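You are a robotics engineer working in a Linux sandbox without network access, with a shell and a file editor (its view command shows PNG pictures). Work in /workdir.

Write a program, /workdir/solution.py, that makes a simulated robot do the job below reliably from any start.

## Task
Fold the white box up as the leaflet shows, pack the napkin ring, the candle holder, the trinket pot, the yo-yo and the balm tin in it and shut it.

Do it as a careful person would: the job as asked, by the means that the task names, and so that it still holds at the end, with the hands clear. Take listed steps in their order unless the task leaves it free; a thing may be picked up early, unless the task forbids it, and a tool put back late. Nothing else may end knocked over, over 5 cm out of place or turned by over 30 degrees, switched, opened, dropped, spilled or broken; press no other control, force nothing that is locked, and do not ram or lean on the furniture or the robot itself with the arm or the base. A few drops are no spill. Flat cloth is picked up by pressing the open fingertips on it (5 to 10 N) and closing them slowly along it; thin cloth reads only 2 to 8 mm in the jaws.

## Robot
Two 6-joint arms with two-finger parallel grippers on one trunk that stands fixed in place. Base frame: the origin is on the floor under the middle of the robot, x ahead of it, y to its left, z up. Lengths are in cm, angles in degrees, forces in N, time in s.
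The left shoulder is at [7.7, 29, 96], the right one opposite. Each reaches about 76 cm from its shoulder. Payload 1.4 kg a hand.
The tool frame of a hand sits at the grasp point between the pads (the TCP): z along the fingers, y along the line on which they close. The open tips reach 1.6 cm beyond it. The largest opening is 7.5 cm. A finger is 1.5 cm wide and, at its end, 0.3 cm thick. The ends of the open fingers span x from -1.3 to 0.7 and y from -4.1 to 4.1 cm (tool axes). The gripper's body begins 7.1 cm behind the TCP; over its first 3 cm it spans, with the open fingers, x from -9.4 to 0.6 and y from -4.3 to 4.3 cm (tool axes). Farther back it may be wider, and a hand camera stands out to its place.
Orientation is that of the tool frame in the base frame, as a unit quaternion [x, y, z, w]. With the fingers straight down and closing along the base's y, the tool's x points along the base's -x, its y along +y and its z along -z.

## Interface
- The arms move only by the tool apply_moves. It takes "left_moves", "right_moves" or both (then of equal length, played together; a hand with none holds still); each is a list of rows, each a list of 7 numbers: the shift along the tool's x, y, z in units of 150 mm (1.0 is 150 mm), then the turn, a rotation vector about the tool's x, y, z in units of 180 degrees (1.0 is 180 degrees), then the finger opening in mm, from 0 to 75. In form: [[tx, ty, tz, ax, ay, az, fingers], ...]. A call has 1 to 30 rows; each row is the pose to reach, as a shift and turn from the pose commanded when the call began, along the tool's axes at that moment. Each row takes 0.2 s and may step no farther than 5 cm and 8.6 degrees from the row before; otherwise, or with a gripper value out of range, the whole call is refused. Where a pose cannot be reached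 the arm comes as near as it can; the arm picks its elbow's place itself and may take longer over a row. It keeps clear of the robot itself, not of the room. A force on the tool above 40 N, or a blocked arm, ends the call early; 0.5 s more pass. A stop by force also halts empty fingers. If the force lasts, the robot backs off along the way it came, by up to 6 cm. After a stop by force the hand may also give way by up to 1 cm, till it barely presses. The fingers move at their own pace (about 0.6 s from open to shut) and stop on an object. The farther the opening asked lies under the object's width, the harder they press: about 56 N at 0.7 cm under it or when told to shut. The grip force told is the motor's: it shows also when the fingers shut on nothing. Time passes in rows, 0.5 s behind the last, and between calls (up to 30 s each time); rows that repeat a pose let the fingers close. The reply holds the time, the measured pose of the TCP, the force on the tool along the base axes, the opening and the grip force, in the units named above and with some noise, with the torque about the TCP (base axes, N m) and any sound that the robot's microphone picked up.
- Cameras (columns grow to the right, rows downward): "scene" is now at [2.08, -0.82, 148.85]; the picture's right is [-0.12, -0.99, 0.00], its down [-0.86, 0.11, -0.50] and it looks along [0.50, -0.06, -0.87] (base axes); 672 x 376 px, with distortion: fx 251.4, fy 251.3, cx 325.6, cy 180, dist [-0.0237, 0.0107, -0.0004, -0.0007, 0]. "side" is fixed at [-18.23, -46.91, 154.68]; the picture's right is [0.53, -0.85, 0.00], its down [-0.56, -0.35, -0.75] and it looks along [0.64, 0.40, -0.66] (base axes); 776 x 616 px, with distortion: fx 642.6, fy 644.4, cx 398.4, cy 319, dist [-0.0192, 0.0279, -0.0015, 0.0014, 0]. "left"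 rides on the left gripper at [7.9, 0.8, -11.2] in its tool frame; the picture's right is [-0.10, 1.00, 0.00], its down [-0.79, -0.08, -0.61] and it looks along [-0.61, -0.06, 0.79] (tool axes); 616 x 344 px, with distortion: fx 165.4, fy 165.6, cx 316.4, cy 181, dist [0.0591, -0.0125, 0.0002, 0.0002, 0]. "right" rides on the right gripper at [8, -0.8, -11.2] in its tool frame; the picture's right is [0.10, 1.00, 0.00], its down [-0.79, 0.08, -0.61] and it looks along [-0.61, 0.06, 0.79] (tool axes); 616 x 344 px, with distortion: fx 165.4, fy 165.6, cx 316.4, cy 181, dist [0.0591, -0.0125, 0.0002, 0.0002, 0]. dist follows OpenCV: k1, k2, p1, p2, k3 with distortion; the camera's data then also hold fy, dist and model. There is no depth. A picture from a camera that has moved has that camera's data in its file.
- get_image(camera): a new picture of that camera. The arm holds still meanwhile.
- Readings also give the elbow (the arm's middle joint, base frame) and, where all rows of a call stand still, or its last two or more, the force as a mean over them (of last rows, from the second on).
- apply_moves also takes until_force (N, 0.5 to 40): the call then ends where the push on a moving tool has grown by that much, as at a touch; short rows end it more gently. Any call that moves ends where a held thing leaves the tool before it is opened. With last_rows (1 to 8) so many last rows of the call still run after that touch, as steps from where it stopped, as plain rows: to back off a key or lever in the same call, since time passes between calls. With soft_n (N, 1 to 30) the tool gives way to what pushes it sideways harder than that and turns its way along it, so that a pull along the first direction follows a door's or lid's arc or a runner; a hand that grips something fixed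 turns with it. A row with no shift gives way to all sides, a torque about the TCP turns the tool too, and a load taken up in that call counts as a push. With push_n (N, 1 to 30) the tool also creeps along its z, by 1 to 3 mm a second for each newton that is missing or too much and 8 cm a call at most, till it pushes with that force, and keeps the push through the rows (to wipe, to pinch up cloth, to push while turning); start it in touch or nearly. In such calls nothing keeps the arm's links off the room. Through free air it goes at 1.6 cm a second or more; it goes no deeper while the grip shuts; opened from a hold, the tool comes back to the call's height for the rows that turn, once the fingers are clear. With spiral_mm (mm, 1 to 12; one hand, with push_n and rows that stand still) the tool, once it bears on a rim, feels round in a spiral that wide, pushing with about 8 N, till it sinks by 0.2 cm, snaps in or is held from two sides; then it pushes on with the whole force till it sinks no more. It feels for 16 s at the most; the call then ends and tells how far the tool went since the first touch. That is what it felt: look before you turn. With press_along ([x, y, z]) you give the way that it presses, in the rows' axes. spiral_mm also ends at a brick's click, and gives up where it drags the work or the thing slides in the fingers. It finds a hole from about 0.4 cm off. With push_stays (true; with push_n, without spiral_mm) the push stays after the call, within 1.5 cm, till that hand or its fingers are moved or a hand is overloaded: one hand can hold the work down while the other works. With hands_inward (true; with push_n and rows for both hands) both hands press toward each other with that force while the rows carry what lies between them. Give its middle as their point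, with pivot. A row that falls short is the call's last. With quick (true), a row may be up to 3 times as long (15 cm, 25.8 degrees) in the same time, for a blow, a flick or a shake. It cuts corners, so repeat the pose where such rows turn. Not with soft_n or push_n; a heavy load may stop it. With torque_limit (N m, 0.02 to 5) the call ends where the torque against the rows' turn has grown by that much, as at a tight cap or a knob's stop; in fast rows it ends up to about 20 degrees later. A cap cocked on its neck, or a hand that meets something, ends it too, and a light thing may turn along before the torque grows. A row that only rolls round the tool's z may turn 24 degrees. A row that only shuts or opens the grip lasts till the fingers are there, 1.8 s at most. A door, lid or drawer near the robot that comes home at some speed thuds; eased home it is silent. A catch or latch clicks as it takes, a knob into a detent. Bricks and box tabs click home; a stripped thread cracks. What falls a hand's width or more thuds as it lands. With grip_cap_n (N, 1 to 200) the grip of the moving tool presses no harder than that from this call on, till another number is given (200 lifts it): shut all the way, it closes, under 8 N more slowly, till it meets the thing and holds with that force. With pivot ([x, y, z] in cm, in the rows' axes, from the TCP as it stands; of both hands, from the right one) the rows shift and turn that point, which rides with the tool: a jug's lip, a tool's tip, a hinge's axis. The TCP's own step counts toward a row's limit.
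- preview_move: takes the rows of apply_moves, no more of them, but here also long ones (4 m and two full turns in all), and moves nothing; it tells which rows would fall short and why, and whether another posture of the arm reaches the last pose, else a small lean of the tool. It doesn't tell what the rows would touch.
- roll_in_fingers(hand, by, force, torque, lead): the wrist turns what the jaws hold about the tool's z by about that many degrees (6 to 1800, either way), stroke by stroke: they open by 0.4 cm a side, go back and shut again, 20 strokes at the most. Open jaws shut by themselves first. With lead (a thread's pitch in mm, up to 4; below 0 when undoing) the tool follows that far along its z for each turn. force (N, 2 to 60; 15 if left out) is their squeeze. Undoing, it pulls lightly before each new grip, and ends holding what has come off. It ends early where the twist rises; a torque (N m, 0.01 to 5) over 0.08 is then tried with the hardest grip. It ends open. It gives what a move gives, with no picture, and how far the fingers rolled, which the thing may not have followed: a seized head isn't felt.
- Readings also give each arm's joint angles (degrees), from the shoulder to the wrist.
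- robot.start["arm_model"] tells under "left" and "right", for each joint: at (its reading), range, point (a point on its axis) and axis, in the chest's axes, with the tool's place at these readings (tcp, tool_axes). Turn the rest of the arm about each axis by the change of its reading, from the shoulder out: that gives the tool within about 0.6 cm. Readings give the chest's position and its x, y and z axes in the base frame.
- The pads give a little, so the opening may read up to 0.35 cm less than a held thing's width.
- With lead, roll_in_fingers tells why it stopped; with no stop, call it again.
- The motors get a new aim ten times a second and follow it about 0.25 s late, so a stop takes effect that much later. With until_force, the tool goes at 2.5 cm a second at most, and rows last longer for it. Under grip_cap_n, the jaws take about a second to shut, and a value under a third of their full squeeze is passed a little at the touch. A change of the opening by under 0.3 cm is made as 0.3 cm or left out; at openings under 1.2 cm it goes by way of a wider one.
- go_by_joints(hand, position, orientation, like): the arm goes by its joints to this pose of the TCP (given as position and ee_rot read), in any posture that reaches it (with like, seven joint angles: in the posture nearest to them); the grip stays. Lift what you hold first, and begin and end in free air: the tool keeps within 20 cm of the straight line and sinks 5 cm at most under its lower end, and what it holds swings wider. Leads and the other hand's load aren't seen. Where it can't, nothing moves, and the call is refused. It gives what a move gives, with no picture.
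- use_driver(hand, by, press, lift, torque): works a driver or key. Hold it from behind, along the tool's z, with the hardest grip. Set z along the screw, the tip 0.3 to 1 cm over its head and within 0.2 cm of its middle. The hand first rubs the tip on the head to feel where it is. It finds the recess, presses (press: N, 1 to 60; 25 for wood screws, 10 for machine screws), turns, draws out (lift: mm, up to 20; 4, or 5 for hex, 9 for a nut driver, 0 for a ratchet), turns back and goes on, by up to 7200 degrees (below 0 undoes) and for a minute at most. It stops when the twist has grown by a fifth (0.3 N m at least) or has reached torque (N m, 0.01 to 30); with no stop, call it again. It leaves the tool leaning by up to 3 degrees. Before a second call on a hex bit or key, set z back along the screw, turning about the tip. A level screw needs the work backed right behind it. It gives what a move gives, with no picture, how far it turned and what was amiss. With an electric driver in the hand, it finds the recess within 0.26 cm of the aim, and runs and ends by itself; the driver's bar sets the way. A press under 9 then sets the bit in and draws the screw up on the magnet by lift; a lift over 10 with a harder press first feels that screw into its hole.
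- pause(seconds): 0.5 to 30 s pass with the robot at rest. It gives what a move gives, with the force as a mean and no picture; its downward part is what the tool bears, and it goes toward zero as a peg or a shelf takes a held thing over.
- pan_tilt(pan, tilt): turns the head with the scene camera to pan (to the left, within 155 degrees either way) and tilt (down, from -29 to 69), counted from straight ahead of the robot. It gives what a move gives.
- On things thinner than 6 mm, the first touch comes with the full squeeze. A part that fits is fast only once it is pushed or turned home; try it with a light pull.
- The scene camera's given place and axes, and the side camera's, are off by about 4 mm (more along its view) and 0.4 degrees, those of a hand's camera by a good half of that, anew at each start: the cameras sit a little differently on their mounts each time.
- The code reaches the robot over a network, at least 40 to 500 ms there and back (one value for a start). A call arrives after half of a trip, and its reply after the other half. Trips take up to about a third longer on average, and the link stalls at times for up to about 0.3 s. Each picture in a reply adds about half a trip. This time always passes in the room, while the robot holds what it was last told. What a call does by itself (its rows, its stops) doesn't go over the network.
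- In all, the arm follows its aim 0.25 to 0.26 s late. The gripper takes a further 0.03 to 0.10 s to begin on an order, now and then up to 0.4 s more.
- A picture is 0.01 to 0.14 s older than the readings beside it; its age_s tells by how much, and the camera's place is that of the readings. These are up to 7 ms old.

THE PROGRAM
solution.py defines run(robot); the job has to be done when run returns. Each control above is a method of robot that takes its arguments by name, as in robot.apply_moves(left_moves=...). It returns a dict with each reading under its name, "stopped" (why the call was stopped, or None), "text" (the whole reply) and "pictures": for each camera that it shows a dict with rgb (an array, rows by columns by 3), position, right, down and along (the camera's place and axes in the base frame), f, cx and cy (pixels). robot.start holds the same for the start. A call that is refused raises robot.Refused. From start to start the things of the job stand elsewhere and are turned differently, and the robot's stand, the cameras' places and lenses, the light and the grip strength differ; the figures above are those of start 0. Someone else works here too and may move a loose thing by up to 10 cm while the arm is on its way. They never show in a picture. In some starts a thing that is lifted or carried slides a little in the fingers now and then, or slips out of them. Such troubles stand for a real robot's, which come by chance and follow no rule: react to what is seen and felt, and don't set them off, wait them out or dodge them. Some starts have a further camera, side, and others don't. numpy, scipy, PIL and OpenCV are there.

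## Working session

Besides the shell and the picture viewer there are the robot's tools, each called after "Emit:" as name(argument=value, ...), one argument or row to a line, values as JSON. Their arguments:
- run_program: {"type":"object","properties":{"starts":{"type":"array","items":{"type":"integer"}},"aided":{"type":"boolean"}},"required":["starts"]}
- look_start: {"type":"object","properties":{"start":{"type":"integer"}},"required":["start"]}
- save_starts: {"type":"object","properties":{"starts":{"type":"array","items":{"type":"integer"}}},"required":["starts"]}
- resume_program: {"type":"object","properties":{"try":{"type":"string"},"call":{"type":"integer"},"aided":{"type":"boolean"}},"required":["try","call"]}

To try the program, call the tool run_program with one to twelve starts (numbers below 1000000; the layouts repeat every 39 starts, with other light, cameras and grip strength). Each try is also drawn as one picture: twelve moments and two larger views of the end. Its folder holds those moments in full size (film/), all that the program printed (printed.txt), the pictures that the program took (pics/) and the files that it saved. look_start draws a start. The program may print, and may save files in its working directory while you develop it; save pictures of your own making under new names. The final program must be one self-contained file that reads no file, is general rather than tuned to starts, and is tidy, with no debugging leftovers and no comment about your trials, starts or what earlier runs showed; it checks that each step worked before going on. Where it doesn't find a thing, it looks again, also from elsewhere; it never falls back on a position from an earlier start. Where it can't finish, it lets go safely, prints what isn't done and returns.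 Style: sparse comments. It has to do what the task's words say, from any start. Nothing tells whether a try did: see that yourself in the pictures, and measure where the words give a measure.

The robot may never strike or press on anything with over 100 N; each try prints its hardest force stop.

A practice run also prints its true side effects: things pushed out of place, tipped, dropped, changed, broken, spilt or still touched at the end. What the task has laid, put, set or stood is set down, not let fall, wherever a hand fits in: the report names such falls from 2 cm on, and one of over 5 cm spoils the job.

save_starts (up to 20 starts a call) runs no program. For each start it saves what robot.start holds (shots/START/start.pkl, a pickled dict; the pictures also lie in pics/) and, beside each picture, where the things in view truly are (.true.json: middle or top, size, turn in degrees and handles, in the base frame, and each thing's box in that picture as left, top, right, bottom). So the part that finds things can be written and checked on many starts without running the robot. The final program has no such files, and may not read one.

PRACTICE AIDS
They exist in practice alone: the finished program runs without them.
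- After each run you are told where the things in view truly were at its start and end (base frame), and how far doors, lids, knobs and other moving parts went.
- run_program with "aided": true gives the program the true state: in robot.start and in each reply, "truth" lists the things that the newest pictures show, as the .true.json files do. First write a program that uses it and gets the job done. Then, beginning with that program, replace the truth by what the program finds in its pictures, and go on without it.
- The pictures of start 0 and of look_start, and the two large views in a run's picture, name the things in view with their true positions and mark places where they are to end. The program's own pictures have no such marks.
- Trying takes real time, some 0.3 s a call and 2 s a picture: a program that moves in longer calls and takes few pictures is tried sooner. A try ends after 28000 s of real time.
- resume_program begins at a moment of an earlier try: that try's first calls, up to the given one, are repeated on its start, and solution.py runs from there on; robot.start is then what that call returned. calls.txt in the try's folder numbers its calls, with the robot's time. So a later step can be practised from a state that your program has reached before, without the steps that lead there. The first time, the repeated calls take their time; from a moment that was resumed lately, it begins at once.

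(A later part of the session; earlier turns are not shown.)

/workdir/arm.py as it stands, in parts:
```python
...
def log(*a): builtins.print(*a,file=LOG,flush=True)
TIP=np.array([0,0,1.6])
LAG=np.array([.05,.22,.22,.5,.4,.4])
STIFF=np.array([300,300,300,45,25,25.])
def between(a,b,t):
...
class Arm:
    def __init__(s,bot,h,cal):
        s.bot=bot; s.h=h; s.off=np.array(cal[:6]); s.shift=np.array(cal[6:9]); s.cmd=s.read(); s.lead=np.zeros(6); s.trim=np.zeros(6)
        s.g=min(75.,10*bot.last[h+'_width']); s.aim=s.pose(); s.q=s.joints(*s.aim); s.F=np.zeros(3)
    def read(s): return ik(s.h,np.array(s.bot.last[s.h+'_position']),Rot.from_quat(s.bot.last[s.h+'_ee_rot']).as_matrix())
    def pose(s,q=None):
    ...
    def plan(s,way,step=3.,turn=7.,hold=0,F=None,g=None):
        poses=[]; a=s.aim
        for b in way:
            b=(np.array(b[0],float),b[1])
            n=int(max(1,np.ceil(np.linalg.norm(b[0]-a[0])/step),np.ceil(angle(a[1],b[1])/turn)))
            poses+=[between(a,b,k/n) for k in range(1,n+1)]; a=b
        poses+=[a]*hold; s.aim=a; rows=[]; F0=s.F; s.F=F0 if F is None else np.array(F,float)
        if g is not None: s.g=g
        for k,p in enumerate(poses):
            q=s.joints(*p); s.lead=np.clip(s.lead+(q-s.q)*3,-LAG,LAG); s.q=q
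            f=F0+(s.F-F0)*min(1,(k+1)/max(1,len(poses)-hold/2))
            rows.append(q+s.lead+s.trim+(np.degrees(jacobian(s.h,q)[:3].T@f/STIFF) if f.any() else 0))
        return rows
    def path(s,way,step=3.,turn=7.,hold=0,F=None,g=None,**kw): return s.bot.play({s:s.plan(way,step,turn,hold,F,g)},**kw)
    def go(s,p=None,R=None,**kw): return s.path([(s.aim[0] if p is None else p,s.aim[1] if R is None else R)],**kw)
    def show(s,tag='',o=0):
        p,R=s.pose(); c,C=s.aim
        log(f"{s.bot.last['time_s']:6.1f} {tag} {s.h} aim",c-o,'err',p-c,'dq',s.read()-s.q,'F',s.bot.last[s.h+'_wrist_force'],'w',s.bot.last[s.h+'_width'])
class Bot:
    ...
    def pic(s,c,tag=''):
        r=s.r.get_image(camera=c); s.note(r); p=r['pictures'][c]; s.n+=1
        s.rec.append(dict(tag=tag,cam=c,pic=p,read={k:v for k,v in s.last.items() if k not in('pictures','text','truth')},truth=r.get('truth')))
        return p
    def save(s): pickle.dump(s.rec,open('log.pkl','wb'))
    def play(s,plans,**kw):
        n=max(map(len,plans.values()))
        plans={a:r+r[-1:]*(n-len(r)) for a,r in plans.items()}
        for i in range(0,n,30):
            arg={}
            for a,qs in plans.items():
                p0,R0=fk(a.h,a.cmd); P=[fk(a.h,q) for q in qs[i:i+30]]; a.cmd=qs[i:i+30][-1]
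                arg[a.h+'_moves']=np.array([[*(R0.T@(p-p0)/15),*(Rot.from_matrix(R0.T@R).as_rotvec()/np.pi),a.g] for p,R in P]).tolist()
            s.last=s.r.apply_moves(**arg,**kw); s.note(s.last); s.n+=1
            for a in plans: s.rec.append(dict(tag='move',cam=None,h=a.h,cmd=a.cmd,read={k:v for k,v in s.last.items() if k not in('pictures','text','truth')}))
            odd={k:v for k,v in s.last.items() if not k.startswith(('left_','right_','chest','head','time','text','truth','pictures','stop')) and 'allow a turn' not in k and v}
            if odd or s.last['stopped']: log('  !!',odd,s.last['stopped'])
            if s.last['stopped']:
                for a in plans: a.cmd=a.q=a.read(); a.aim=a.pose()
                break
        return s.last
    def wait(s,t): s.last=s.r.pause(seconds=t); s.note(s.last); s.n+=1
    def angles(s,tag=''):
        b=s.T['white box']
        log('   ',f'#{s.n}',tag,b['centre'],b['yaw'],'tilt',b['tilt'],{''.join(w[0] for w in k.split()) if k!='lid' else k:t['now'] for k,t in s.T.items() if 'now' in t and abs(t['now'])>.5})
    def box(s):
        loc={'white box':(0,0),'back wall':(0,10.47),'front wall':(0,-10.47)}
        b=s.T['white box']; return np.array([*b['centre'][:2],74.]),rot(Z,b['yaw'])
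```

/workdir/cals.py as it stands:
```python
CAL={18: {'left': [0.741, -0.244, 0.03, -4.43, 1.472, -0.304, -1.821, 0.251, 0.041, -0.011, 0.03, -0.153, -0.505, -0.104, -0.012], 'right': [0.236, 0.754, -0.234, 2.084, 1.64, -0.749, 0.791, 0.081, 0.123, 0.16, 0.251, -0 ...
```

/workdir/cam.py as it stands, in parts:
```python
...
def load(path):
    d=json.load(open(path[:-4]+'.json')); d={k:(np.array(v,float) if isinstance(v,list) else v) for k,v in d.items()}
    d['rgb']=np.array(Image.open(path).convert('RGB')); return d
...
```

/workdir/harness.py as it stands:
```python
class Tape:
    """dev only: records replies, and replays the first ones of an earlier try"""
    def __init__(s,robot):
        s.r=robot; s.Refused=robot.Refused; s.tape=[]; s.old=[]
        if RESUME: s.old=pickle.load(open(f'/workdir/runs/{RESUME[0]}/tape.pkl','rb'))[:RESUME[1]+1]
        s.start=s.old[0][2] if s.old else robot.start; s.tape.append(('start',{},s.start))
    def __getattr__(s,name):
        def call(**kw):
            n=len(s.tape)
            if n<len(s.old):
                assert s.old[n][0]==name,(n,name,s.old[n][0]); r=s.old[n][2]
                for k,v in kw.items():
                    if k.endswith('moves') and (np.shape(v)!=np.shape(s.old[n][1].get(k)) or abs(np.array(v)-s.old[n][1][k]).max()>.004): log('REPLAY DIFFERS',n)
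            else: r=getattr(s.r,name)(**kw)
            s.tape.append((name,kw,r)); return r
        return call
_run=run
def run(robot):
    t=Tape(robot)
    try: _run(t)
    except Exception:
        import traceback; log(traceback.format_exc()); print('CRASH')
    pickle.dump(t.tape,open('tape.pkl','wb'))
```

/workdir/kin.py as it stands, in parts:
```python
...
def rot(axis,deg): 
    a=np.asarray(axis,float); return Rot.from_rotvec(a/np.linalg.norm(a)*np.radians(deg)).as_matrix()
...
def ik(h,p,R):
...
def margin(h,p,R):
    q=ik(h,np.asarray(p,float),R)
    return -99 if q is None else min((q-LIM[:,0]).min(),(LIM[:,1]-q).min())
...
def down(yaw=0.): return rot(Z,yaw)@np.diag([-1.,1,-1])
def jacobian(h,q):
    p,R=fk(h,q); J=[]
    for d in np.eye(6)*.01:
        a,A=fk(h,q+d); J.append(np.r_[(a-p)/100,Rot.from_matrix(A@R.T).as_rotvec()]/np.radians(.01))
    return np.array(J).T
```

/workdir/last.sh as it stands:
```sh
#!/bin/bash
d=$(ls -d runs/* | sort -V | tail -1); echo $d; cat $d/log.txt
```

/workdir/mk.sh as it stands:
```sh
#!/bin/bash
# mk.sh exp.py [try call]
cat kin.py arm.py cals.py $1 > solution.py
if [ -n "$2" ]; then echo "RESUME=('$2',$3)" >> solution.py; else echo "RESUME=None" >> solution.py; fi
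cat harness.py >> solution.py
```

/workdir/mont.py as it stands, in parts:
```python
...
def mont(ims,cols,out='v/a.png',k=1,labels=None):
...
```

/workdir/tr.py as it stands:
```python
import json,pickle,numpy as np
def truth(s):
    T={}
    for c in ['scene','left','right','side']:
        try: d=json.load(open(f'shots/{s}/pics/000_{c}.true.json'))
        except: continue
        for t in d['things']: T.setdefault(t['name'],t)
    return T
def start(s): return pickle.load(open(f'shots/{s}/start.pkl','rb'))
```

```bash
cd /workdir && cat e5.py model.py flatfit.py cam.py mont.py cals.py
```

```text
def run(robot):
    b=Bot(robot,CAL[18]); L,R=b.L,b.R; c=np.array([43.16,14.33,74.0])
    RL=rot(Y,-17)@down(0)
    L.go(c+[13,3,6],RL,g=0)
    RR=rot(Z,60)@rot(Y,-40)@down(0)
    R.path([(c+[-4,-20,14],RR),(c+[-3,-4,4],RR),(c+[-3,-4,1.5],RR)],hold=1,g=0)
    R.go(c+[-3,-4,.6],step=.4); R.go(F=[0,0,-14],hold=4); R.show('',c); b.angles()
    c,_=b.box()
    L.go(c+[14.2,3,1.5],hold=1); L.show('',c)
    L.go(c+[14.2,3,0.1],step=.4,F=[0,0,-1]); L.show('',c)
    L.go(c+[13.5,3,0.1],step=.2,F=[-6,0,-1],hold=2); L.show('',c); b.pic('left'); b.angles()
    def arc(a,r): return c+[7.65+r*np.cos(np.radians(a))+.7,3,r*np.sin(np.radians(a))+.1],RL
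    for a in [10,20,30,45,60,75]:
        L.path([arc(a,5.1)],step=.3,F=-6*(rot(Y,-a)@X)+rot(Y,-a)@Z*1); L.show(a,c); b.angles()
        if a in(10,30,60): b.pic('left')
    L.path([arc(70,7)],step=.5,F=[0,0,0]); b.angles('released'); b.wait(3); b.angles('later')
    L.path([arc(40,7),arc(10,7),arc(10,4)],step=1.); b.angles('under')
    for a in [60,90,110,130,150]:
        L.path([arc(x,3.8) for x in range(20,a+1,10)],step=.8); L.show(a,c); b.angles('in')
        L.path([arc(x,4) for x in range(a,10,-10)],step=.8); b.angles('out')
        b.wait(5); b.angles('later')
    b.pic('side')
    b.save()
import cv2
from scipy.ndimage import map_coordinates
CARD = 0.3
def whole(half): return half + [(-x, y) for x, y in half[::-1]]
def build_panels():
    # name: parent, point on the crease, crease axis, outline in the flat blank
    P = {
        'floor': (None, None, None, whole([(7.65, -7.9), (7.65, 7.9)])),
        'front': ('floor', (0, -7.9), -X, whole([(7.75, -13.02), (7.75, -7.9)])),
        'rim': ('front', (0, -13.02), -X, whole([(7.4, -13.69), (7.4, -13.02)])),
        'inner': ('rim', (0, -13.69), -X, whole([(2.4, -18.75), (2.6, -19.03), (5.75, -19.03), (5.95, -18.75), (7.15, -18.75), (7.4, -13.69)])),
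        'back': ('floor', (0, 7.9), X, whole([(7.65, 7.9), (7.65, 13.02)])),
        'lid': ('back', (0, 13.02), X, whole([(7.2, 13.02), (7.2, 27.8)])),
        'flap': ('lid', (0, 27.8), X, whole([(6.85, 27.8), (5.6, 32.05)])),
    }
    for s, n in ((-1, 'L'), (1, 'R')):
        m = lambda pts: [(s * x, y) for x, y in pts][::s]
        P['side' + n] = ('floor', (s * 7.65, 0), -s * Y, m([(7.65, -7.57), (12.77, -7.57), (12.77, 7.57), (7.65, 7.57)]))
        P['fear' + n] = ('side' + n, (0, -7.57), -X, m([(7.95, -13.65), (11.6, -13.65), (12.6, -11.7), (12.6, -7.57), (7.95, -7.57)]))
        P['bear' + n] = ('side' + n, (0, 7.57), X, m([(7.95, 7.57), (12.6, 7.57), (12.6, 11.5), (11.6, 13.45), (7.95, 13.45)]))
        P['wing' + n] = ('lid', (s * 7.2, 0), -s * Y, m([(7.2, 13.7), (8.3, 14.1), (9.6, 15.1), (10.7, 16.6), (11.5, 18.2), (11.5, 25.5), (7.2, 27.2)]))
    return P
PANELS = build_panels()
def proj(c,P):
    Q=(np.asarray(P,float)-c['position'])@np.array([c['right'],c['down'],c['along']]).T
    x,y=Q[...,0]/Q[...,2],Q[...,1]/Q[...,2]; k1,k2,p1,p2,k3=c['dist']; r=x*x+y*y; d=1+k1*r+k2*r*r+k3*r**3
    return np.stack([c['f']*(x*d+2*p1*x*y+p2*(r+2*x*x))+c['cx'],c['fy']*(y*d+p1*(r+2*y*y)+2*p2*x*y)+c['cy']],-1)
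exec(open('kin.py').read()); exec(open('model.py').read())
from scipy.optimize import least_squares
from cam import rect
import pickle
def inside(poly,pts):
    poly=np.array(poly); r=np.zeros(len(pts),bool)
    for a,b in zip(poly,np.roll(poly,-1,0)):
        if a[1]!=b[1]: r^=((a[1]>pts[:,1])!=(b[1]>pts[:,1]))&(pts[:,0]<a[0]+(pts[:,1]-a[1])*(b[0]-a[0])/(b[1]-a[1]))
    return r
def outline():
    P=[];N=[]
    for n,(_,_,_,poly) in PANELS.items():
        poly=np.array(poly)
        for a,b in zip(poly,np.roll(poly,-1,0)):
            L=np.linalg.norm(b-a)
            if L<.5: continue
            for t in np.arange(.2,L-.19,.3): P.append(a+(b-a)*t/L); N.append([(b-a)[1]/L,-(b-a)[0]/L])
    P=np.array(P);N=np.array(N); k=np.ones(len(P),bool)
    for n,v in PANELS.items(): k&=~inside(v[3],P+N*.5)
    return P[k],N[k]
def moved(c,x):
    R=Rot.from_rotvec(np.radians(x[3:])).as_matrix(); d=dict(c); d['position']=c['position']+x[:3]
    for k in('right','down','along'): d[k]=R@c[k]
    return d
def fitcam(c,o,yaw,x0=None):
    P,N=outline(); R=rot(Z,yaw); W=np.c_[P,0*P[:,0]]@R.T+o; WN=np.c_[N,0*N[:,0]]@R.T
    g=cv2.GaussianBlur(c['rgb'][...,2].astype(np.float32),(0,0),.7); x=np.zeros(6) if x0 is None else x0; H,Wd=g.shape
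    for rad in [25,18,10,6,3,2,2]:
        d=moved(c,x); uv=proj(d,W); T=np.cross(WN,Z); t=proj(d,W+.05*T)-uv; n=np.c_[-t[:,1],t[:,0]]; n/=np.linalg.norm(n,axis=1)[:,None]
        n*=np.sign(np.sum(n*(proj(d,W+.05*WN)-uv),1))[:,None]
        Q=(W-d['position']); ok=(uv[:,0]>3)&(uv[:,0]<Wd-4)&(uv[:,1]>3)&(uv[:,1]<H-4)&(Q@d['along']>.38*np.linalg.norm(Q,axis=1))
        s=np.arange(-rad-3,rad+3.01,.25); pts=uv[:,None]+s[None,:,None]*n[:,None]
        I=map_coordinates(g,[pts[...,1],pts[...,0]],order=1,mode='nearest'); G=I[:,:-8]-I[:,8:]; sm=s[4:-4]
        j=G[:,8:-8].argmax(1)+8; i=np.arange(len(j)); ok&=G[i,j]>30
        rr=map_coordinates(c['rgb'][...,0].astype(float),[(uv+(sm[j]+4)[:,None]*n)[:,1],(uv+(sm[j]+4)[:,None]*n)[:,0]],order=1,mode='nearest'); ok&=rr>70
        w=np.clip(np.stack([G[i,j+k] for k in range(-4,5)],1)-.6*G[i,j][:,None],0,None); off=sm[j]+.25*(w@np.arange(-4,5))/(w.sum(1)+1e-9)
        tgt=uv+off[:,None]*n
        f=lambda x:np.r_[np.sum((proj(moved(c,x),W[ok])-tgt[ok])*n[ok],1),x[:3]*.3,x[3:]*.1]
        x=least_squares(f,x,loss='cauchy',f_scale=max(.5,rad/5)).x
    r=f(x)[:-6]
    return x,np.median(abs(r)),ok.sum()
if __name__=='__main__':
    np.set_printoptions(precision=2,suppress=True,linewidth=170)
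    from mont import *
    log=pickle.load(open('runs/004_start18/log.pkl','rb')); ims=[]
    o=np.array([43.16,14.33,74.3])
    for e in log:
        if e['tag']=='leaflet' or e['cam']=='side': continue
        c=e['pic']; x,m,n=fitcam(c,o,-.1); h=e['cam']
        p=np.array(e['read'][h+'_position']); R=Rot.from_quat(e['read'][h+'_ee_rot']).as_matrix(); D=Rot.from_rotvec(np.radians(x[3:])).as_matrix()
        tip=p+R[:,2]*1.6; dt=c['position']+x[:3]+D@(tip-c['position'])-tip
        print(h,p,'cam',x[:3],'rot',x[3:],'tool',R.T@x[3:],'tip',dt,'tool',R.T@dt,round(m,2),n)
        d=moved(c,x); im=rect(d,o,rot(Z,-.1)@X,rot(Z,-.1)@Y,(-14,14),(-20,33),24).copy()
        for v in PANELS.values(): cv2.polylines(im,[np.round((np.array(v[3])*[1,-1]+[14,33])*24).astype(np.int32)],True,(255,0,0),1)
        ims.append(im)
    mont([ims[0],ims[7],ims[10]],3)
import numpy as np, cv2, json
from PIL import Image
def load(path):
    d=json.load(open(path[:-4]+'.json')); d={k:(np.array(v,float) if isinstance(v,list) else v) for k,v in d.items()}
    d['rgb']=np.array(Image.open(path).convert('RGB')); return d
def proj(c,P):
    X=(np.asarray(P,float)-c['position'])@np.array([c['right'],c['down'],c['along']]).T
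    x,y=X[...,0]/X[...,2],X[...,1]/X[...,2]; k1,k2,p1,p2,k3=c['dist']; r=x*x+y*y; d=1+k1*r+k2*r*r+k3*r**3
    return np.stack([c['f']*(x*d+2*p1*x*y+p2*(r+2*x*x))+c['cx'],c['fy']*(y*d+p1*(r+2*y*y)+2*p2*x*y)+c['cy']],-1)
def rect(c,o,ex,ey,xr,yr,k):
    xs=np.arange(xr[0],xr[1],1/k);ys=np.arange(yr[1],yr[0],-1/k)
    P=o+xs[None,:,None]*ex+ys[:,None,None]*ey
    uv=proj(c,P).astype(np.float32)
    return cv2.remap(c['rgb'],uv[...,0],uv[...,1],cv2.INTER_CUBIC)
import sys,glob
from PIL import Image, ImageDraw
def mont(ims,cols,out='v/a.png',k=1,labels=None):
    ims=[Image.open(i) if isinstance(i,str) else (i if isinstance(i,Image.Image) else Image.fromarray(i)) for i in ims]
    ims=[i.resize((int(i.width*k),int(i.height*k)),Image.LANCZOS) for i in ims]
    w=max(i.width for i in ims);h=max(i.height for i in ims)
    W=Image.new('RGB',(w*cols,h*((len(ims)+cols-1)//cols)))
    for j,i in enumerate(ims):
        W.paste(i,(w*(j%cols),h*(j//cols)))
        if labels: ImageDraw.Draw(W).text((w*(j%cols)+3,h*(j//cols)+2),str(labels[j]),fill=(255,255,0))
    W.save(out)
CAL={18: {'left': [0.741, -0.244, 0.03, -4.43, 1.472, -0.304, -1.821, 0.251, 0.041, -0.011, 0.03, -0.153, -0.505, -0.104, -0.012], 'right': [0.236, 0.754, -0.234, 2.084, 1.64, -0.749, 0.791, 0.081, 0.123, 0.16, 0.251, -0.058, -0.102, -0.05, -0.052]}, 22: {'left': [-0.732, -0.115, 0.439, 3.462, -1.082, 1.528, 1.635, 0.136, -0.394, -0.095, -0.068, 0.042, 0.055, 0.115, 0.023], 'right': [-0.223, 1.941, -0.988, 3.744, 0.011, -2.263, 1.251, -0.33, 0.127, -0.046, 0.051, -0.14, -0.364, -0.518, -0.017]}, 28: {'left': [-0.021, -0.246, 0.906, 1.298, 0.952, 2.101, 1.039, 0.042, -0.093, -0.152, -0.033, -0.243, -0.023, -0.121, 0.01], 'right': [0.873, 0.187, 0.173, 0.855, 3.566, 2.615, 0.411, 0.139, 0.169, 0.112, -0.024, -0.017,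 -0.052, -0.024, 0.007]}, 1: {'left': [0.401, -0.663, 2.195, 1.025, 1.768, 4.613, 1.813, 0.021, 0.211, 0.073, -0.081, -0.49, 0.17, 0.015, 0.027], 'right': [-1.182, 0.369, 0.72, -1.691, -2.577, -1.053, -0.593, -0.057, 0.016, -0.112, -0.0, -0.122, -0.077, -0.503, 0.004]}}
```

```bash
cd /workdir && sed -i "s#f'shots/#f'/workdir/shots/#g" tr.py && ./mk.sh e5.py && python3 dry.py 18; ls runs; ls runs/008*
```

```text
dry ok, t= 59 
003_start18
004_start18
005_start18
006_start1
006_start18
006_start22
006_start28
007_start18
008_start18
film
film.png
log.pkl
log.txt
pics
printed.txt
solution.py
tape.pkl
```

View /workdir/start0/pics/000_side.png

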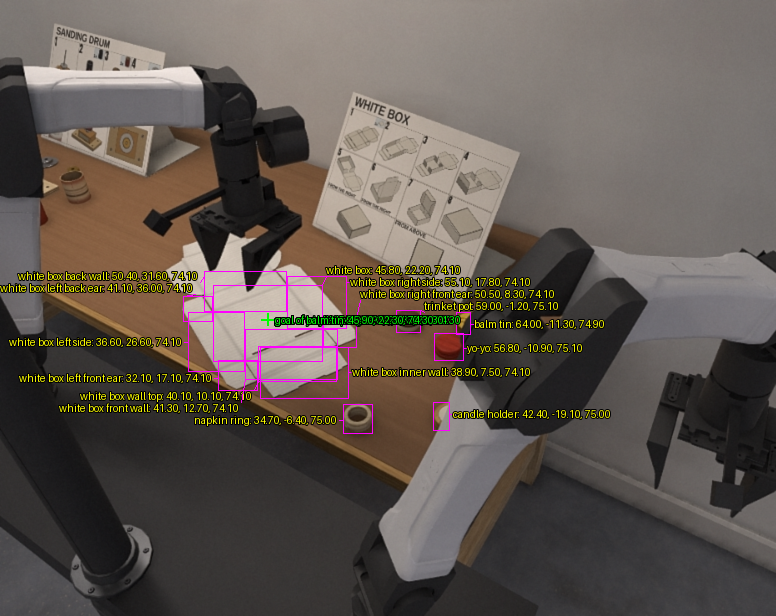

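Emit:
run_program(
  starts=[18],
  aided=true,
)

```text
start 18: the program ran to its end; ended at 96 s after 36 calls; force stops 0; side effects: gift box is still touched; picture: runs/009_start18/film.png
truly, at the start (base frame, cm): white box middle [43.2, 14.3, 74.1], turned 0.0 degrees; napkin ring middle [43.9, -11.1, 75.0], turned 19.0 degrees; white box inside top [43.2, 14.5, 74.3], turned 0.0 degrees; candle holder middle [39.9, -19.8, 75.0], turned 83.0 degrees; trinket pot middle [32.2, -21.1, 75.1], turned 50.0 degrees; yo-yo middle [50.5, -20.5, 75.1], turned 174.0 degrees; balm tin middle [53.4, -11.1, 74.9], turned 50.0 degrees; white box left front ear middle [32.9, 3.9, 74.1], turned to -0.0 degrees (shut 90.0, open 0.0); white box left side middle [33.0, 14.4, 74.1], turned to -0.0 degrees (shut 90.0, open 0.0); white box front wall middle [43.1, 3.8, 74.1], turned to -0.0 degrees (shut 90.0, open 0.0); white box wall top middle [43.1, 1.0, 74.1], turned to -0.0 degrees (shut 90.0, open 0.0); white box inner wall middle [43.1, -1.9, 74.1], turned to -0.0 degrees (shut 90.0, open 0.0); white box left back ear middle [33.0, 24.8, 74.1], turned to 0.0 degrees (shut 90.0, open 0.0); white box back wall middle [43.2, 24.8, 74.1], turned to -0.0 degrees (shut 90.0, open 0.0); white box right front ear middle [53.3, 3.8, 74.1], turned to -0.0 degrees (shut 90.0, open 0.0); white box right side middle [53.4, 14.3, 74.1], turned to -0.0 degrees (shut 90.0, open 0.0)
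truly, at the end (base frame, cm): white box middle [43.6, 14.9, 74.1], turned 0.0 degrees; white box inside top [43.6, 15.0, 74.3], turned 0.0 degrees; trinket pot middle [32.2, -21.1, 75.1], turned 50.0 degrees; yo-yo middle [50.5, -20.5, 75.1], turned 174.0 degrees; balm tin middle [53.4, -11.1, 74.9], turned 50.0 degrees; white box right side middle [53.8, 14.8, 74.1], turned to 0.0 degrees (shut 90.0, open 0.0); white box front wall middle [43.5, 4.4, 74.2], turned to 0.0 degrees (shut 90.0, open 0.0); white box right back ear middle [53.8, 25.2, 74.2], turned to 0.1 degrees (shut 90.0, open 0.0); white box left side middle [33.3, 14.9, 74.2], turned to 0.1 degrees (shut 90.0, open 0.0); white box left front ear middle [33.3, 4.4, 74.2], turned to 0.0 degrees (shut 90.0, open 0.0); white box wall top middle [43.5, 1.5, 74.2], turned to -0.0 degrees (shut 90.0, open 0.0); white box inner wall middle [43.5, -1.3, 74.2], turned to -0.0 degrees (shut 90.0, open 0.0); white box right front ear middle [53.7, 4.3, 74.2], turned to 0.0 degrees (shut 90.0, open 0.0); white box back wall middle [43.6, 25.3, 74.1], turned to 0.0 degrees (shut 90.0, open 0.0); white box left back ear middle [33.4, 25.3, 74.2], turned to 0.0 degrees (shut 90.0, open 0.0); white box right lid wing middle [52.8, 35.6, 74.2], turned to 0.0 degrees (shut 90.0, open 0.0)
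truly, parts that move: white box left front ear turns from 90 (shut) to 0 (open) degrees: -0 at the start, -0 to -0 on the way, 0 at the end; white box left side turns from 90 (shut) to 0 (open) degrees: -0 at the start, -0 to 0.1 on the way, 0.1 at the end; white box front wall turns from 90 (shut) to 0 (open) degrees: -0 at the start, -0 to -0 on the way, 0 at the end; white box wall top turns from 90 (shut) to 0 (open) degrees: -0 at the start, -0 to -0 on the way, -0 at the end; white box inner wall turns from 90 (shut) to 0 (open) degrees: -0 at the start, -0 to -0 on the way, -0 at the end; white box left back ear turns from 90 (shut) to 0 (open) degrees: 0 at the start, 0 to 0 on the way, 0 at the end; white box back wall turns from 90 (shut) to 0 (open) degrees: -0 at the start, -0 to -0 on the way, 0 at the end; white box right front ear turns from 90 (shut) to 0 (open) degrees: -0 at the start, -0 to -0 on the way, 0 at the end
```

```bash
cd /workdir && ./last.sh
```

```text
runs/009_start18
  11.9  right aim [-3.  -4.   0.6] err [-0.06 -0.1  -0.31] dq [-0.05  0.29  0.34 -0.58 -0.03  0.17] F [-6.7, -8.2, 20.0] w 0.0
    #4  [43.4, 14.6, 74.1] 0.0 tilt 0 {}
  13.3  left aim [14.2  3.   1.5] err [-0.14 -0.05 -0.01] dq [ 0.06 -0.37  0.76 -0.31 -0.05  0.03] F [-8.9, 1.5, 0.4] w 0.0
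  15.0  left aim [14.2  3.   0.1] err [-0.12  0.07  0.03] dq [-0.03 -0.17  0.25  0.15 -0.01 -0.29] F [-5.4, 0.2, 4.9] w 0.0
  17.0  left aim [13.5  3.   0.1] err [ 0.3  -0.21  0.03] dq [ 0.18  0.29 -0.58 -0.3   0.09 -0.11] F [9.3, -0.5, 4.8] w 0.0
    #8  [43.4, 14.6, 74.1] 0.0 tilt 0 {}
  19.0 10 left aim [13.37  3.    0.99] err [ 0.29 -0.14 -0.48] dq [ 0.07  0.57  0.08 -1.27 -0.05 -0.21] F [12.4, -1.5, -2.8] w 0.0
    #9  [43.4, 14.6, 74.1] 0.0 tilt 0 {'rs': 3.0}
  20.9 20 left aim [13.14  3.    1.84] err [-1.06  0.12 -0.79] dq [0.17 0.76 0.06 1.65 0.07 0.07] F [9.8, -2.1, -1.1] w 0.0
    #11  [43.4, 14.7, 74.1] 0.0 tilt 0 {}
  22.4 30 left aim [12.77  3.    2.65] err [-1.1   0.2  -0.76] dq [ 0.06  1.   -0.49  2.3  -0.04 -0.02] F [8.4, -2.5, -1.2] w 0.0
    #12  [43.4, 14.7, 74.1] 0.0 tilt 0 {}
  24.7 45 left aim [11.96  3.    3.71] err [-1.18  0.26 -0.92] dq [ 0.01  0.94  0.02  1.96 -0.11 -0.06] F [8.0, -0.8, -1.6] w 0.0
    #14  [43.4, 14.7, 74.1] 0.0 tilt 0 {}
  26.5 60 left aim [10.9   3.    4.52] err [-1.03  0.17 -1.  ] dq [ 0.08  1.16 -0.15  1.68 -0.08  0.  ] F [8.2, -1.4, -0.9] w 0.0
    #15  [43.4, 14.7, 74.1] 0.0 tilt 0 {}
  29.2 75 left aim [9.67 3.   5.03] err [-0.94  0.15 -0.93] dq [ 0.07  1.05 -0.05  1.45 -0.05  0.22] F [7.4, -2.0, -1.6] w 0.0
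    #17  [43.4, 14.7, 74.1] 0.0 tilt 0 {}
    #18 released [43.4, 14.7, 74.1] 0.0 tilt 0 {}
    #19 later [43.4, 14.7, 74.1] 0.0 tilt 0 {}
    #20 under [43.4, 14.7, 74.1] 0.0 tilt 0 {}
  39.8 60 left aim [10.25  3.    3.39] err [-0.1   0.15 -0.24] dq [-0.04  0.3  -0.05  0.14  0.21 -0.19] F [7.5, -1.4, -0.4] w 0.0
    #21 in [43.5, 14.7, 74.1] 0.0 tilt 0 {}
    #22 out [43.5, 14.7, 74.1] 0.0 tilt 0 {}
    #23 later [43.5, 14.7, 74.1] 0.0 tilt 0 {}
  50.0 90 left aim [8.35 3.   3.9 ] err [-0.18  0.13 -0.3 ] dq [-0.08  0.36 -0.03  0.24 -0.01 -0.2 ] F [6.5, -1.1, -0.9] w 0.0
    #24 in [43.5, 14.8, 74.1] 0.0 tilt 0 {}
    #25 out [43.5, 14.8, 74.1] 0.0 tilt 0 {}
    #26 later [43.5, 14.8, 74.1] 0.0 tilt 0 {}
  61.1 110 left aim [7.05 3.   3.67] err [-0.29 -0.08 -0.17] dq [ 0.21  0.27 -0.17  0.62  0.1   0.2 ] F [6.3, -1.0, -1.9] w 0.0
    #27 in [43.5, 14.8, 74.1] 0.0 tilt 0 {}
    #28 out [43.5, 14.8, 74.1] 0.0 tilt 0 {}
    #29 later [43.5, 14.8, 74.1] 0.0 tilt 0 {}
  73.1 130 left aim [5.91 3.   3.01] err [-0.12  0.22 -0.08] dq [-0.38  0.23 -0.3   0.62 -0.5  -0.44] F [6.7, -1.2, -2.8] w 0.0
    #30 in [43.5, 14.8, 74.1] 0.0 tilt 0 {}
    #31 out [43.5, 14.8, 74.1] 0.0 tilt 0 {}
    #32 later [43.5, 14.8, 74.1] 0.0 tilt 0 {}
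  85.8 150 left aim [5.06 3.   2.  ] err [-0.23  0.04 -0.09] dq [-0.1   0.13 -0.11  0.57 -0.35 -0.06] F [6.6, -2.0, -1.1] w 0.0
    #33 in [43.5, 14.8, 74.1] 0.0 tilt 0 {}
    #34 out [43.6, 14.9, 74.1] 0.0 tilt 0 {}
    #35 later [43.6, 14.9, 74.1] 0.0 tilt 0 {}
```

```bash
cd /workdir && python3 - <<'E'
s=open('arm.py').read()
s=s.replace("s.F=np.zeros(3)\n    def read","s.F=np.zeros(3); s.at=TIP\n    def read")
s=s.replace("np.degrees(jacobian(s.h,q)[:3].T@f/STIFF)","np.degrees(jacobian(s.h,q).T@np.r_[f,np.cross(p[1]@s.at/100,f)]/STIFF)")
s=s.replace("STIFF=np.array([300,300,300,45,25,25.])","STIFF=np.array([350,350,350,35,20,20.])")
s=s.replace("'w',s.bot.last[s.h+'_width'])","'w',s.bot.last[s.h+'_width'],s.bot.last[s.h+'_finger_force'])")
open('arm.py','w').write(s)
E
cat > e6.py <<'E'
def run(robot):
    b=Bot(robot,CAL[18]); L,R=b.L,b.R; c=np.array([43.16,14.33,74.0])
    R0=down(-90)
    def pose(th,w,dz=0):
        A=rot(Y,-th); return c+[7.15,2,.3+dz]+A@X*w/2,A@R0
    L.path([pose(-3.5,6.1,8)],g=61,hold=1)
    L.path([pose(-3.5,6.1,1)],hold=1); L.show('',c); b.pic('left')
    for top in (20,40,60):
        c,_=b.box()
        L.path([pose(-3.5,6.1,1)],g=61,hold=2,grip_cap_n=7)
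        L.at=TIP
        L.path([pose(-3.5,6.1,0)],step=.4); L.go(F=[0,0,-12],hold=3); L.show('press',c); b.angles()
        L.path([pose(-3.5,5.7,0)],g=0,hold=8); L.show('shut',c); b.angles(); b.pic('left')
        w=b.last['left_width']; L.at=TIP-Y*w/2
        for th in (5,10,20,30,40,50,60):
            if th>top: break
            L.path([pose(th,w)],turn=2.5,hold=1); L.show(th,c); b.angles()
        b.pic('left'); b.pic('side')
        L.go(g=75,F=[0,0,0],hold=4); b.angles('open')
        L.path([pose(top,7.5,2)]); L.show('up',c); b.angles('up'); b.wait(5); b.angles('later')
        a=b.T['right side']['now']
        if a>8: break
        L.path([pose(-3.5,6.1,4)])
    b.save()
E
./mk.sh e6.py && python3 dry.py 18
```

```text
CRASH
UNREACHABLE left [50.06 14.93 83.87] [ 21.98  72.    19.63  90.44  88.07 -54.43]
Traceback (most recent call last):
  File "/workdir/solution.py", line 156, in run
    try: _run(t)
  File "/workdir/solution.py", line 117, in run
    L.path([pose(-3.5,6.1,8)],g=61,hold=1)
  File "/workdir/solution.py", line 72, in path
  File "/workdir/solution.py", line 68, in plan
    q=s.joints(*p); s.lead=np.clip(s.lead+(q-s.q)*3,-LAG,LAG); s.q=q
  File "/workdir/solution.py", line 57, in joints
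    if q is None or min((q-s.off-LIM[:,0]).min(),(LIM[:,1]-q+s.off).min())<0: log('UNREACHABLE',s.h,p,q); s.bot.save(); raise RuntimeError('unreachable')
RuntimeError: unreachable
```

```bash
cd /workdir && python3 - <<'E'
exec(open('kin.py').read())
np.set_printoptions(precision=1,suppress=True)
for yaw in (0,-90,-118):
  for z in (0,2,5,8,12):
    rs=[r for r in np.arange(15,70,.5) if margin('left',[6+r,30,75.6+z],down(yaw*.99))>0]
    print(yaw,z,rs[0],rs[-1],ik('left',np.array([6+rs[-1],30,75.6+z]),down(yaw*.99)))
E
```

```text
0 0 15.0 49.0 [-0.  82.5 20.8 76.7 90.   0. ]
0 2 15.0 48.5 [-0.  76.6 28.3 75.1 90.   0. ]
0 5 15.0 48.0 [-0.  72.6 29.6 77.9 90.   0. ]
0 8 15.0 47.5 [-0.  70.  27.8 82.2 90.   0. ]
0 12 15.0 46.5 [-0.  66.4 25.8 87.8 90.   0. ]
-90 0 15.0 53.0 [  4.7  80.5  24.9  74.6  90.  -84.4]
-90 2 15.0 53.0 [  4.7  80.9  19.5  79.6  90.  -84.4]
-90 5 15.0 52.5 [  4.8  76.2  22.3  81.5  90.  -84.3]
-90 8 15.0 52.0 [  4.8  74.7  18.3  86.9  90.  -84.3]
-90 12 15.0 50.5 [  5.   65.1  28.4  86.5  90.  -84.1]
-118 0 15.0 55.0 [   4.2   79.6   26.8   73.6   90.  -112.6]
-118 2 15.0 55.0 [   4.2   79.4   22.6   78.    90.  -112.6]
-118 5 15.0 54.5 [   4.3   75.    24.7   80.3   90.  -112.5]
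-118 8 15.0 54.0 [   4.3   73.    21.9   85.1   90.  -112.5]
-118 12 15.0 52.5 [   4.4   64.3   29.9   85.8   90.  -112.4]
```

```bash
cd /workdir && sed -i 's/L.path(\[pose(-3.5,6.1,8)\],g=61,hold=1)/L.path([pose(10,6.1,8)],g=61,hold=1)/; s/L.path(\[pose(-3.5,6.1,4)\])/L.path([pose(0,6.1,3)])/' e6.py && ./mk.sh e6.py && python3 dry.py 18
```

```text
CRASH
2.0, 178.0], [-118.0, 118.0]], 'point': [[6.0, -30.0, -4.09], [7.49, -31.34, 0.0], [7.49, -31.34, 0.0], [8.75, -32.48, 26.34], [27.34, -49.26, 29.36], [30.3, -51.93, 21.98], [27.36, -49.32, 18.43]], 'axis': [[0.0, 0.0, 1.0], [0.67, 0.7423, 0.0], [0.0, 0.0, 0.0], [0.67, 0.7423, 0.0], [0.67, 0.7423, 0.0], [-0.7423, 0.67, -0.0047], [-0.0025, -0.0097, -1.0]], 'slides': [False, False, False, False, False, False, False], 'tcp': [22.92, -49.41, 5.34], 'tool_axes': [[-1.0, 0.0079, 0.0024], [0.0079, 0.9999, -0.0098], [-0.0025, -0.0097, -1.0]]}}} None
UNREACHABLE left [53.35 16.33 75.11] None
Traceback (most recent call last):
  File "/workdir/solution.py", line 156, in run
    try: _run(t)
  File "/workdir/solution.py", line 118, in run
    L.path([pose(-3.5,6.1,1)],hold=1); L.show('',c); b.pic('left')
  File "/workdir/solution.py", line 72, in path
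  File "/workdir/solution.py", line 68, in plan
    q=s.joints(*p); s.lead=np.clip(s.lead+(q-s.q)*3,-LAG,LAG); s.q=q
  File "/workdir/solution.py", line 57, in joints
    if q is None or min((q-s.off-LIM[:,0]).min(),(LIM[:,1]-q+s.off).min())<0: log('UNREACHABLE',s.h,p,q); s.bot.save(); raise RuntimeError('unreachable')
RuntimeError: unreachable
```

```bash
cd /workdir && sed -i 's/c+\[7.15,2,.3+dz\]/c+[7.15,6,.3+dz]/' e6.py && sed -i "s/'pictures','stop'))/'pictures','stop','arm_model'))/" arm.py && ./mk.sh e6.py && python3 dry.py 18
```

```text
dry ok, t= 68 
```

Emit:
run_program(
  starts=[18],
  aided=true,
)

```text
start 18: the program ran to its end; ended at 97 s after 51 calls; force stops 0; side effects: none; picture: runs/010_start18/film.png
truly, at the start (base frame, cm): white box middle [43.2, 14.3, 74.1], turned 0.0 degrees; napkin ring middle [43.9, -11.1, 75.0], turned 19.0 degrees; white box inside top [43.2, 14.5, 74.3], turned 0.0 degrees; candle holder middle [39.9, -19.8, 75.0], turned 83.0 degrees; trinket pot middle [32.2, -21.1, 75.1], turned 50.0 degrees; yo-yo middle [50.5, -20.5, 75.1], turned 174.0 degrees; balm tin middle [53.4, -11.1, 74.9], turned 50.0 degrees; white box left front ear middle [32.9, 3.9, 74.1], turned to -0.0 degrees (shut 90.0, open 0.0); white box left side middle [33.0, 14.4, 74.1], turned to -0.0 degrees (shut 90.0, open 0.0); white box front wall middle [43.1, 3.8, 74.1], turned to -0.0 degrees (shut 90.0, open 0.0); white box wall top middle [43.1, 1.0, 74.1], turned to -0.0 degrees (shut 90.0, open 0.0); white box inner wall middle [43.1, -1.9, 74.1], turned to -0.0 degrees (shut 90.0, open 0.0); white box left back ear middle [33.0, 24.8, 74.1], turned to 0.0 degrees (shut 90.0, open 0.0); white box back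 wall middle [43.2, 24.8, 74.1], turned to -0.0 degrees (shut 90.0, open 0.0); white box right front ear middle [53.3, 3.8, 74.1], turned to -0.0 degrees (shut 90.0, open 0.0); white box right side middle [53.4, 14.3, 74.1], turned to -0.0 degrees (shut 90.0, open 0.0)
truly, at the end (base frame, cm): white box middle [38.6, 14.5, 74.2], turned 0.0 degrees; napkin ring middle [43.9, -11.1, 75.0], turned 19.0 degrees; white box inside top [38.6, 14.7, 74.3], turned 0.0 degrees; candle holder middle [39.9, -19.8, 75.0], turned 83.0 degrees; trinket pot middle [32.2, -21.1, 75.1], turned 50.0 degrees; yo-yo middle [50.5, -20.5, 75.1], turned 174.0 degrees; balm tin middle [53.4, -11.1, 74.9], turned 50.0 degrees; white box right back ear middle [48.8, 24.9, 74.2], turned to 1.1 degrees (shut 90.0, open 0.0); white box right side middle [48.8, 14.5, 74.2], turned to 0.1 degrees (shut 90.0, open 0.0); white box back wall middle [38.6, 25.0, 74.2], turned to -0.0 degrees (shut 90.0, open 0.0); white box right lid wing middle [47.8, 35.3, 74.2], turned to 0.0 degrees (shut 90.0, open 0.0); white box right front ear middle [48.8, 4.0, 74.2], turned to 0.3 degrees (shut 90.0, open 0.0); white box lid middle [38.6, 35.0, 74.1], turned to 0.0 degrees (shut 90.0, open 0.0); white box front wall middle [38.6, 4.0, 74.2], turned to 0.2 degrees (shut 90.0, open 0.0); white box left back ear middle [28.4, 25.0, 74.2], turned to 0.1 degrees (shut 90.0, open 0.0); white box wall top middle [38.6, 1.2, 74.2], turned to -0.0 degrees (shut 90.0, open 0.0)
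truly, parts that move: white box left front ear turns from 90 (shut) to 0 (open) degrees: -0 at the start, -0 to -0 on the way, -0 at the end; white box left side turns from 90 (shut) to 0 (open) degrees: -0 at the start, -0 to -0 on the way, 0 at the end; white box front wall turns from 90 (shut) to 0 (open) degrees: -0 at the start, -0 to 0.2 on the way, 0.2 at the end; white box wall top turns from 90 (shut) to 0 (open) degrees: -0 at the start, -0 to -0 on the way, -0 at the end; white box inner wall turns from 90 (shut) to 0 (open) degrees: -0 at the start, -0 to -0 on the way, -0 at the end; white box left back ear turns from 90 (shut) to 0 (open) degrees: 0 at the start, 0 to 0.1 on the way, 0.1 at the end; white box back wall turns from 90 (shut) to 0 (open) degrees: -0 at the start, -0 to 0.1 on the way, -0 at the end; white box right front ear turns from 90 (shut) to 0 (open) degrees: -0 at the start, -0 to 0.3 on the way, 0.3 at the end
```

```bash
cd /workdir && ./last.sh
```

```text
runs/010_start18
   5.2  left aim [10.19  6.    1.11] err [-0.45 -0.03 -0.43] dq [ 0.15  0.39  0.29  0.29 -0.05  0.24] F [8.7, -2.7, -2.8] w 6.09 0.0
  10.3 press left aim [10.19  6.    0.11] err [-0.54  0.07  0.1 ] dq [ 0.16 -1.    1.94 -0.06  0.16  0.1 ] F [-5.8, -1.1, 17.8] w 6.05 0.1
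    #6  [43.2, 14.3, 74.2] 0.0 tilt 0 {}
  13.6 shut left aim [9.99 6.   0.13] err [ 1.09 -0.04 -0.01] dq [-0.03 -0.35  0.64 -2.71  0.72 -0.48] F [-2.9, 1.1, 10.1] w 1.71 2.2
    #7  [42.7, 14.4, 74.2] -1.0 tilt 0 {}
  16.0 5 left aim [8.   6.   0.37] err [ 4.48 -0.7   1.32] dq [ 0.2  -0.35 -0.7  -8.63  2.6  -1.99] F [3.1, 0.0, 14.9] w 0.0 0.1
    #9  [42.3, 14.5, 74.2] -1.0 tilt 0 {'rbe': 0.7}
  17.4 10 left aim [7.99 6.   0.45] err [ 0.78 -0.19 -0.29] dq [ 0.05  0.5   0.12 -2.3   0.26 -0.85] F [7.1, -1.1, 3.9] w 0.03 0.0
    #10  [40.9, 14.4, 74.2] -1.0 tilt 0 {'rbe': 0.7}
  19.5 20 left aim [7.95 6.   0.59] err [ 0.25 -0.19 -0.39] dq [ 0.01  0.56  0.23 -1.46 -0.33 -0.65] F [5.7, -1.3, 2.2] w 0.03 0.0
    #11  [40.4, 14.3, 74.2] -1.0 tilt 0 {'rbe': 0.7}
    #14 open [39.1, 14.3, 74.2] -1.0 tilt 0 {'rbe': 1.1}
  23.6 up left aim [10.67  6.    3.58] err [ 0.59 -0.09  0.49] dq [-0.11 -0.43  0.05 -1.14 -0.01 -0.2 ] F [-5.4, 2.1, 1.1] w 7.49 0.1
    #15 up [38.9, 14.4, 74.2] 0.0 tilt 0 {'rbe': 1.1}
    #16 later [38.9, 14.4, 74.2] 0.0 tilt 0 {'rbe': 1.1}
  35.6 press left aim [10.19  6.    0.11] err [-0.21 -0.02 -0.18] dq [ 0.06  0.2   0.07  0.11 -0.08  0.32] F [-5.9, 1.6, 14.3] w 6.19 0.1
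    #20  [38.8, 14.3, 74.2] -1.0 tilt 0 {'rbe': 1.1}
  38.4 shut left aim [9.99 6.   0.13] err [ 0.15 -0.14 -0.15] dq [ 0.15  0.05  0.23 -0.77  0.1   0.2 ] F [6.2, -2.4, 9.3] w 5.42 5.9
    #21  [39.0, 14.3, 74.1] -1.0 tilt 0 {'rbe': 1.1}
  40.7 5 left aim [9.85 6.   0.54] err [ 0.22 -0.13 -0.14] dq [ 0.15 -0.06  0.56 -1.33  0.2  -0.03] F [5.8, -2.2, 8.6] w 5.39 4.7
    #23  [38.9, 14.4, 74.1] -1.0 tilt 0 {'rs': 9.6, 'rbe': 1.1}
  42.9 10 left aim [9.82 6.   0.77] err [-0.15 -0.12 -0.26] dq [ 0.22  0.09  0.54 -0.67  0.06  0.1 ] F [-1.3, -0.1, 4.0] w 4.06 0.0
    #24  [39.2, 14.4, 74.1] -1.0 tilt 0 {'rbe': 1.1}
  45.2 20 left aim [9.7  6.   1.23] err [-0.85 -0.09 -0.86] dq [ 0.12  0.58  0.66  0.21 -0.93  0.45] F [-0.9, 1.0, 0.6] w 0.32 0.1
    #25  [39.7, 14.4, 74.1] -1.0 tilt 0 {'rbe': 1.1}
  47.0 30 left aim [9.5  6.   1.66] err [-1.49 -0.15 -1.35] dq [ 0.07  0.72  0.56  1.82 -2.09  0.85] F [3.9, -1.6, -2.5] w 0.0 44.8
    #26  [39.5, 14.4, 74.1] -1.0 tilt 0 {'rbe': 1.1}
  49.2 40 left aim [9.23 6.   2.04] err [-1.45 -0.09 -1.51] dq [ 0.02  0.63  0.16  3.05 -2.17  0.73] F [2.4, -0.2, -0.7] w 0.0 44.3
    #27  [39.4, 14.4, 74.1] 0.0 tilt 0 {'rbe': 1.1}
    #30 open [39.3, 14.4, 74.1] -1.0 tilt 0 {'rbe': 1.1}
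  53.1 up left aim [10.02  6.    4.71] err [ 0.6  -0.42  0.16] dq [ 0.29  0.69 -0.34 -1.92  0.26 -0.19] F [0.7, -0.5, -3.1] w 7.46 0.1
    #31 up [39.3, 14.4, 74.1] -1.0 tilt 0 {'rbe': 1.1}
    #32 later [39.3, 14.4, 74.1] -1.0 tilt 0 {'rbe': 1.1}
  65.7 press left aim [10.19  6.    0.11] err [-0.14 -0.08 -0.17] dq [ 0.08  0.09  0.23 -0.12 -0.16  0.01] F [-3.4, -0.7, 14.5] w 6.12 0.1
    #36  [39.3, 14.4, 74.1] -1.0 tilt 0 {'rbe': 1.1}
  68.4 shut left aim [9.99 6.   0.13] err [ 0.25 -0.25 -0.14] dq [ 0.16  0.01  0.2  -0.95 -0.13 -0.13] F [6.1, -2.2, 10.3] w 5.14 6.8
    #37  [39.4, 14.4, 74.1] -1.0 tilt 0 {'rs': 0.6, 'rbe': 1.1}
  70.8 5 left aim [9.71 6.   0.52] err [ 0.45 -0.25 -0.12] dq [ 0.09  0.04  0.27 -1.48 -0.1  -0.4 ] F [5.7, -2.0, 8.8] w 5.11 4.6
    #39  [39.3, 14.4, 74.1] -1.0 tilt 0 {'rs': 9.8, 'rbe': 1.1}
  74.7 10 left aim [9.68 6.   0.75] err [-0.49 -0.19 -0.49] dq [ 0.19  0.23  0.68 -0.38 -0.53  0.58] F [-0.7, 0.6, 1.2] w 0.49 0.0
    #40  [40.2, 14.4, 74.1] -1.0 tilt 0 {'rbe': 1.1}
  76.8 20 left aim [9.57 6.   1.18] err [-0.97 -0.2  -0.96] dq [ 0.13  0.77  0.32  0.83 -1.34  0.44] F [4.2, -0.5, -1.5] w 0.0 23.5
    #41  [40.0, 14.5, 74.1] 0.0 tilt 0 {'rbe': 1.1}
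  78.6 30 left aim [9.38 6.   1.58] err [-1.51 -0.15 -1.34] dq [ 0.19  0.65  0.9   1.31 -1.78  0.81] F [4.3, -1.1, -2.3] w 0.0 23.5
    #42  [39.3, 14.5, 74.1] 0.0 tilt 0 {'rbe': 1.1}
  80.7 40 left aim [9.12 6.   1.95] err [-1.74 -0.12 -1.7 ] dq [ 0.18  0.66  0.71  2.62 -2.23  1.08] F [3.2, -1.3, -1.9] w 0.0 23.1
    #43  [38.7, 14.6, 74.1] 0.0 tilt 0 {'rbe': 1.1}
  82.7 50 left aim [8.8  6.   2.27] err [-1.64 -0.13 -2.04] dq [ 0.3   0.87  0.42  3.39 -2.04  1.35] F [0.5, 0.3, 1.8] w 0.0 23.7
    #44  [38.5, 14.6, 74.1] 0.0 tilt 0 {'rbe': 1.1}
  84.6 60 left aim [8.44 6.   2.53] err [-1.53 -0.05 -2.3 ] dq [ 0.26  0.99  0.67  3.37 -1.99  1.34] F [0.4, 0.7, 3.4] w 0.0 23.0
    #45  [38.4, 14.6, 74.2] 0.0 tilt 0 {'rbe': 1.1}
    #48 open [38.6, 14.5, 74.1] 0.0 tilt 0 {'rbe': 1.1}
  88.6 up left aim [9.02 6.   5.55] err [ 0.26 -0.08  0.3 ] dq [-0.03  0.16 -0.14 -0.99  0.07 -0.42] F [2.1, -0.8, -3.8] w 7.46 0.1
    #49 up [38.6, 14.5, 74.2] 0.0 tilt 0 {'rbe': 1.1}
    #50 later [38.6, 14.5, 74.2] 0.0 tilt 0 {'rbe': 1.1}
```

```bash
cd /workdir && python3 - <<'E'
import pickle,numpy as np
from mont import *
L=[e for e in pickle.load(open('runs/010_start18/log.pkl','rb')) if e['cam']]
print([(i,e['cam']) for i,e in enumerate(L)])
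mont([L[i]['pic']['rgb'][100:344,170:470] for i in (0,1,4,7)],2,k=2.2)
T=pickle.load(open('runs/010_start18/tape.pkl','rb'))
for i in (20,21,23,24,36,37,39,40): print(i,T[i][2]['left_torque'],T[i][2]['left_wrist_force'])
print([t for t in T[23][2]['truth'] if 'right side' in t['name']])
E
```

```text
[(0, 'left'), (1, 'left'), (2, 'left'), (3, 'side'), (4, 'left'), (5, 'left'), (6, 'side'), (7, 'left'), (8, 'left'), (9, 'side')]
20 [-0.14, -0.59, -0.05] [-5.9, 1.6, 14.3]
21 [0.04, 0.24, 0.05] [6.2, -2.4, 9.3]
23 [-0.04, 0.37, 0.01] [5.8, -2.2, 8.6]
24 [0.04, -0.02, -0.02] [-1.3, -0.1, 4.0]
36 [-0.08, -0.54, -0.01] [-3.4, -0.7, 14.5]
37 [0.04, 0.26, 0.06] [6.1, -2.2, 10.3]
39 [-0.03, 0.36, -0.05] [5.7, -2.0, 8.8]
40 [0.05, -0.03, -0.02] [-0.7, 0.6, 1.2]
[{'name': 'white box right side', 'centre': [49.1, 14.2, 74.6], 'moves': 'turns', 'axis': [-0.01, -1.0, 0.0], 'pivot': [46.6, 14.3, 74.1], 'now': 9.6, 'shut_open': [90.0, 0.0]}]
```

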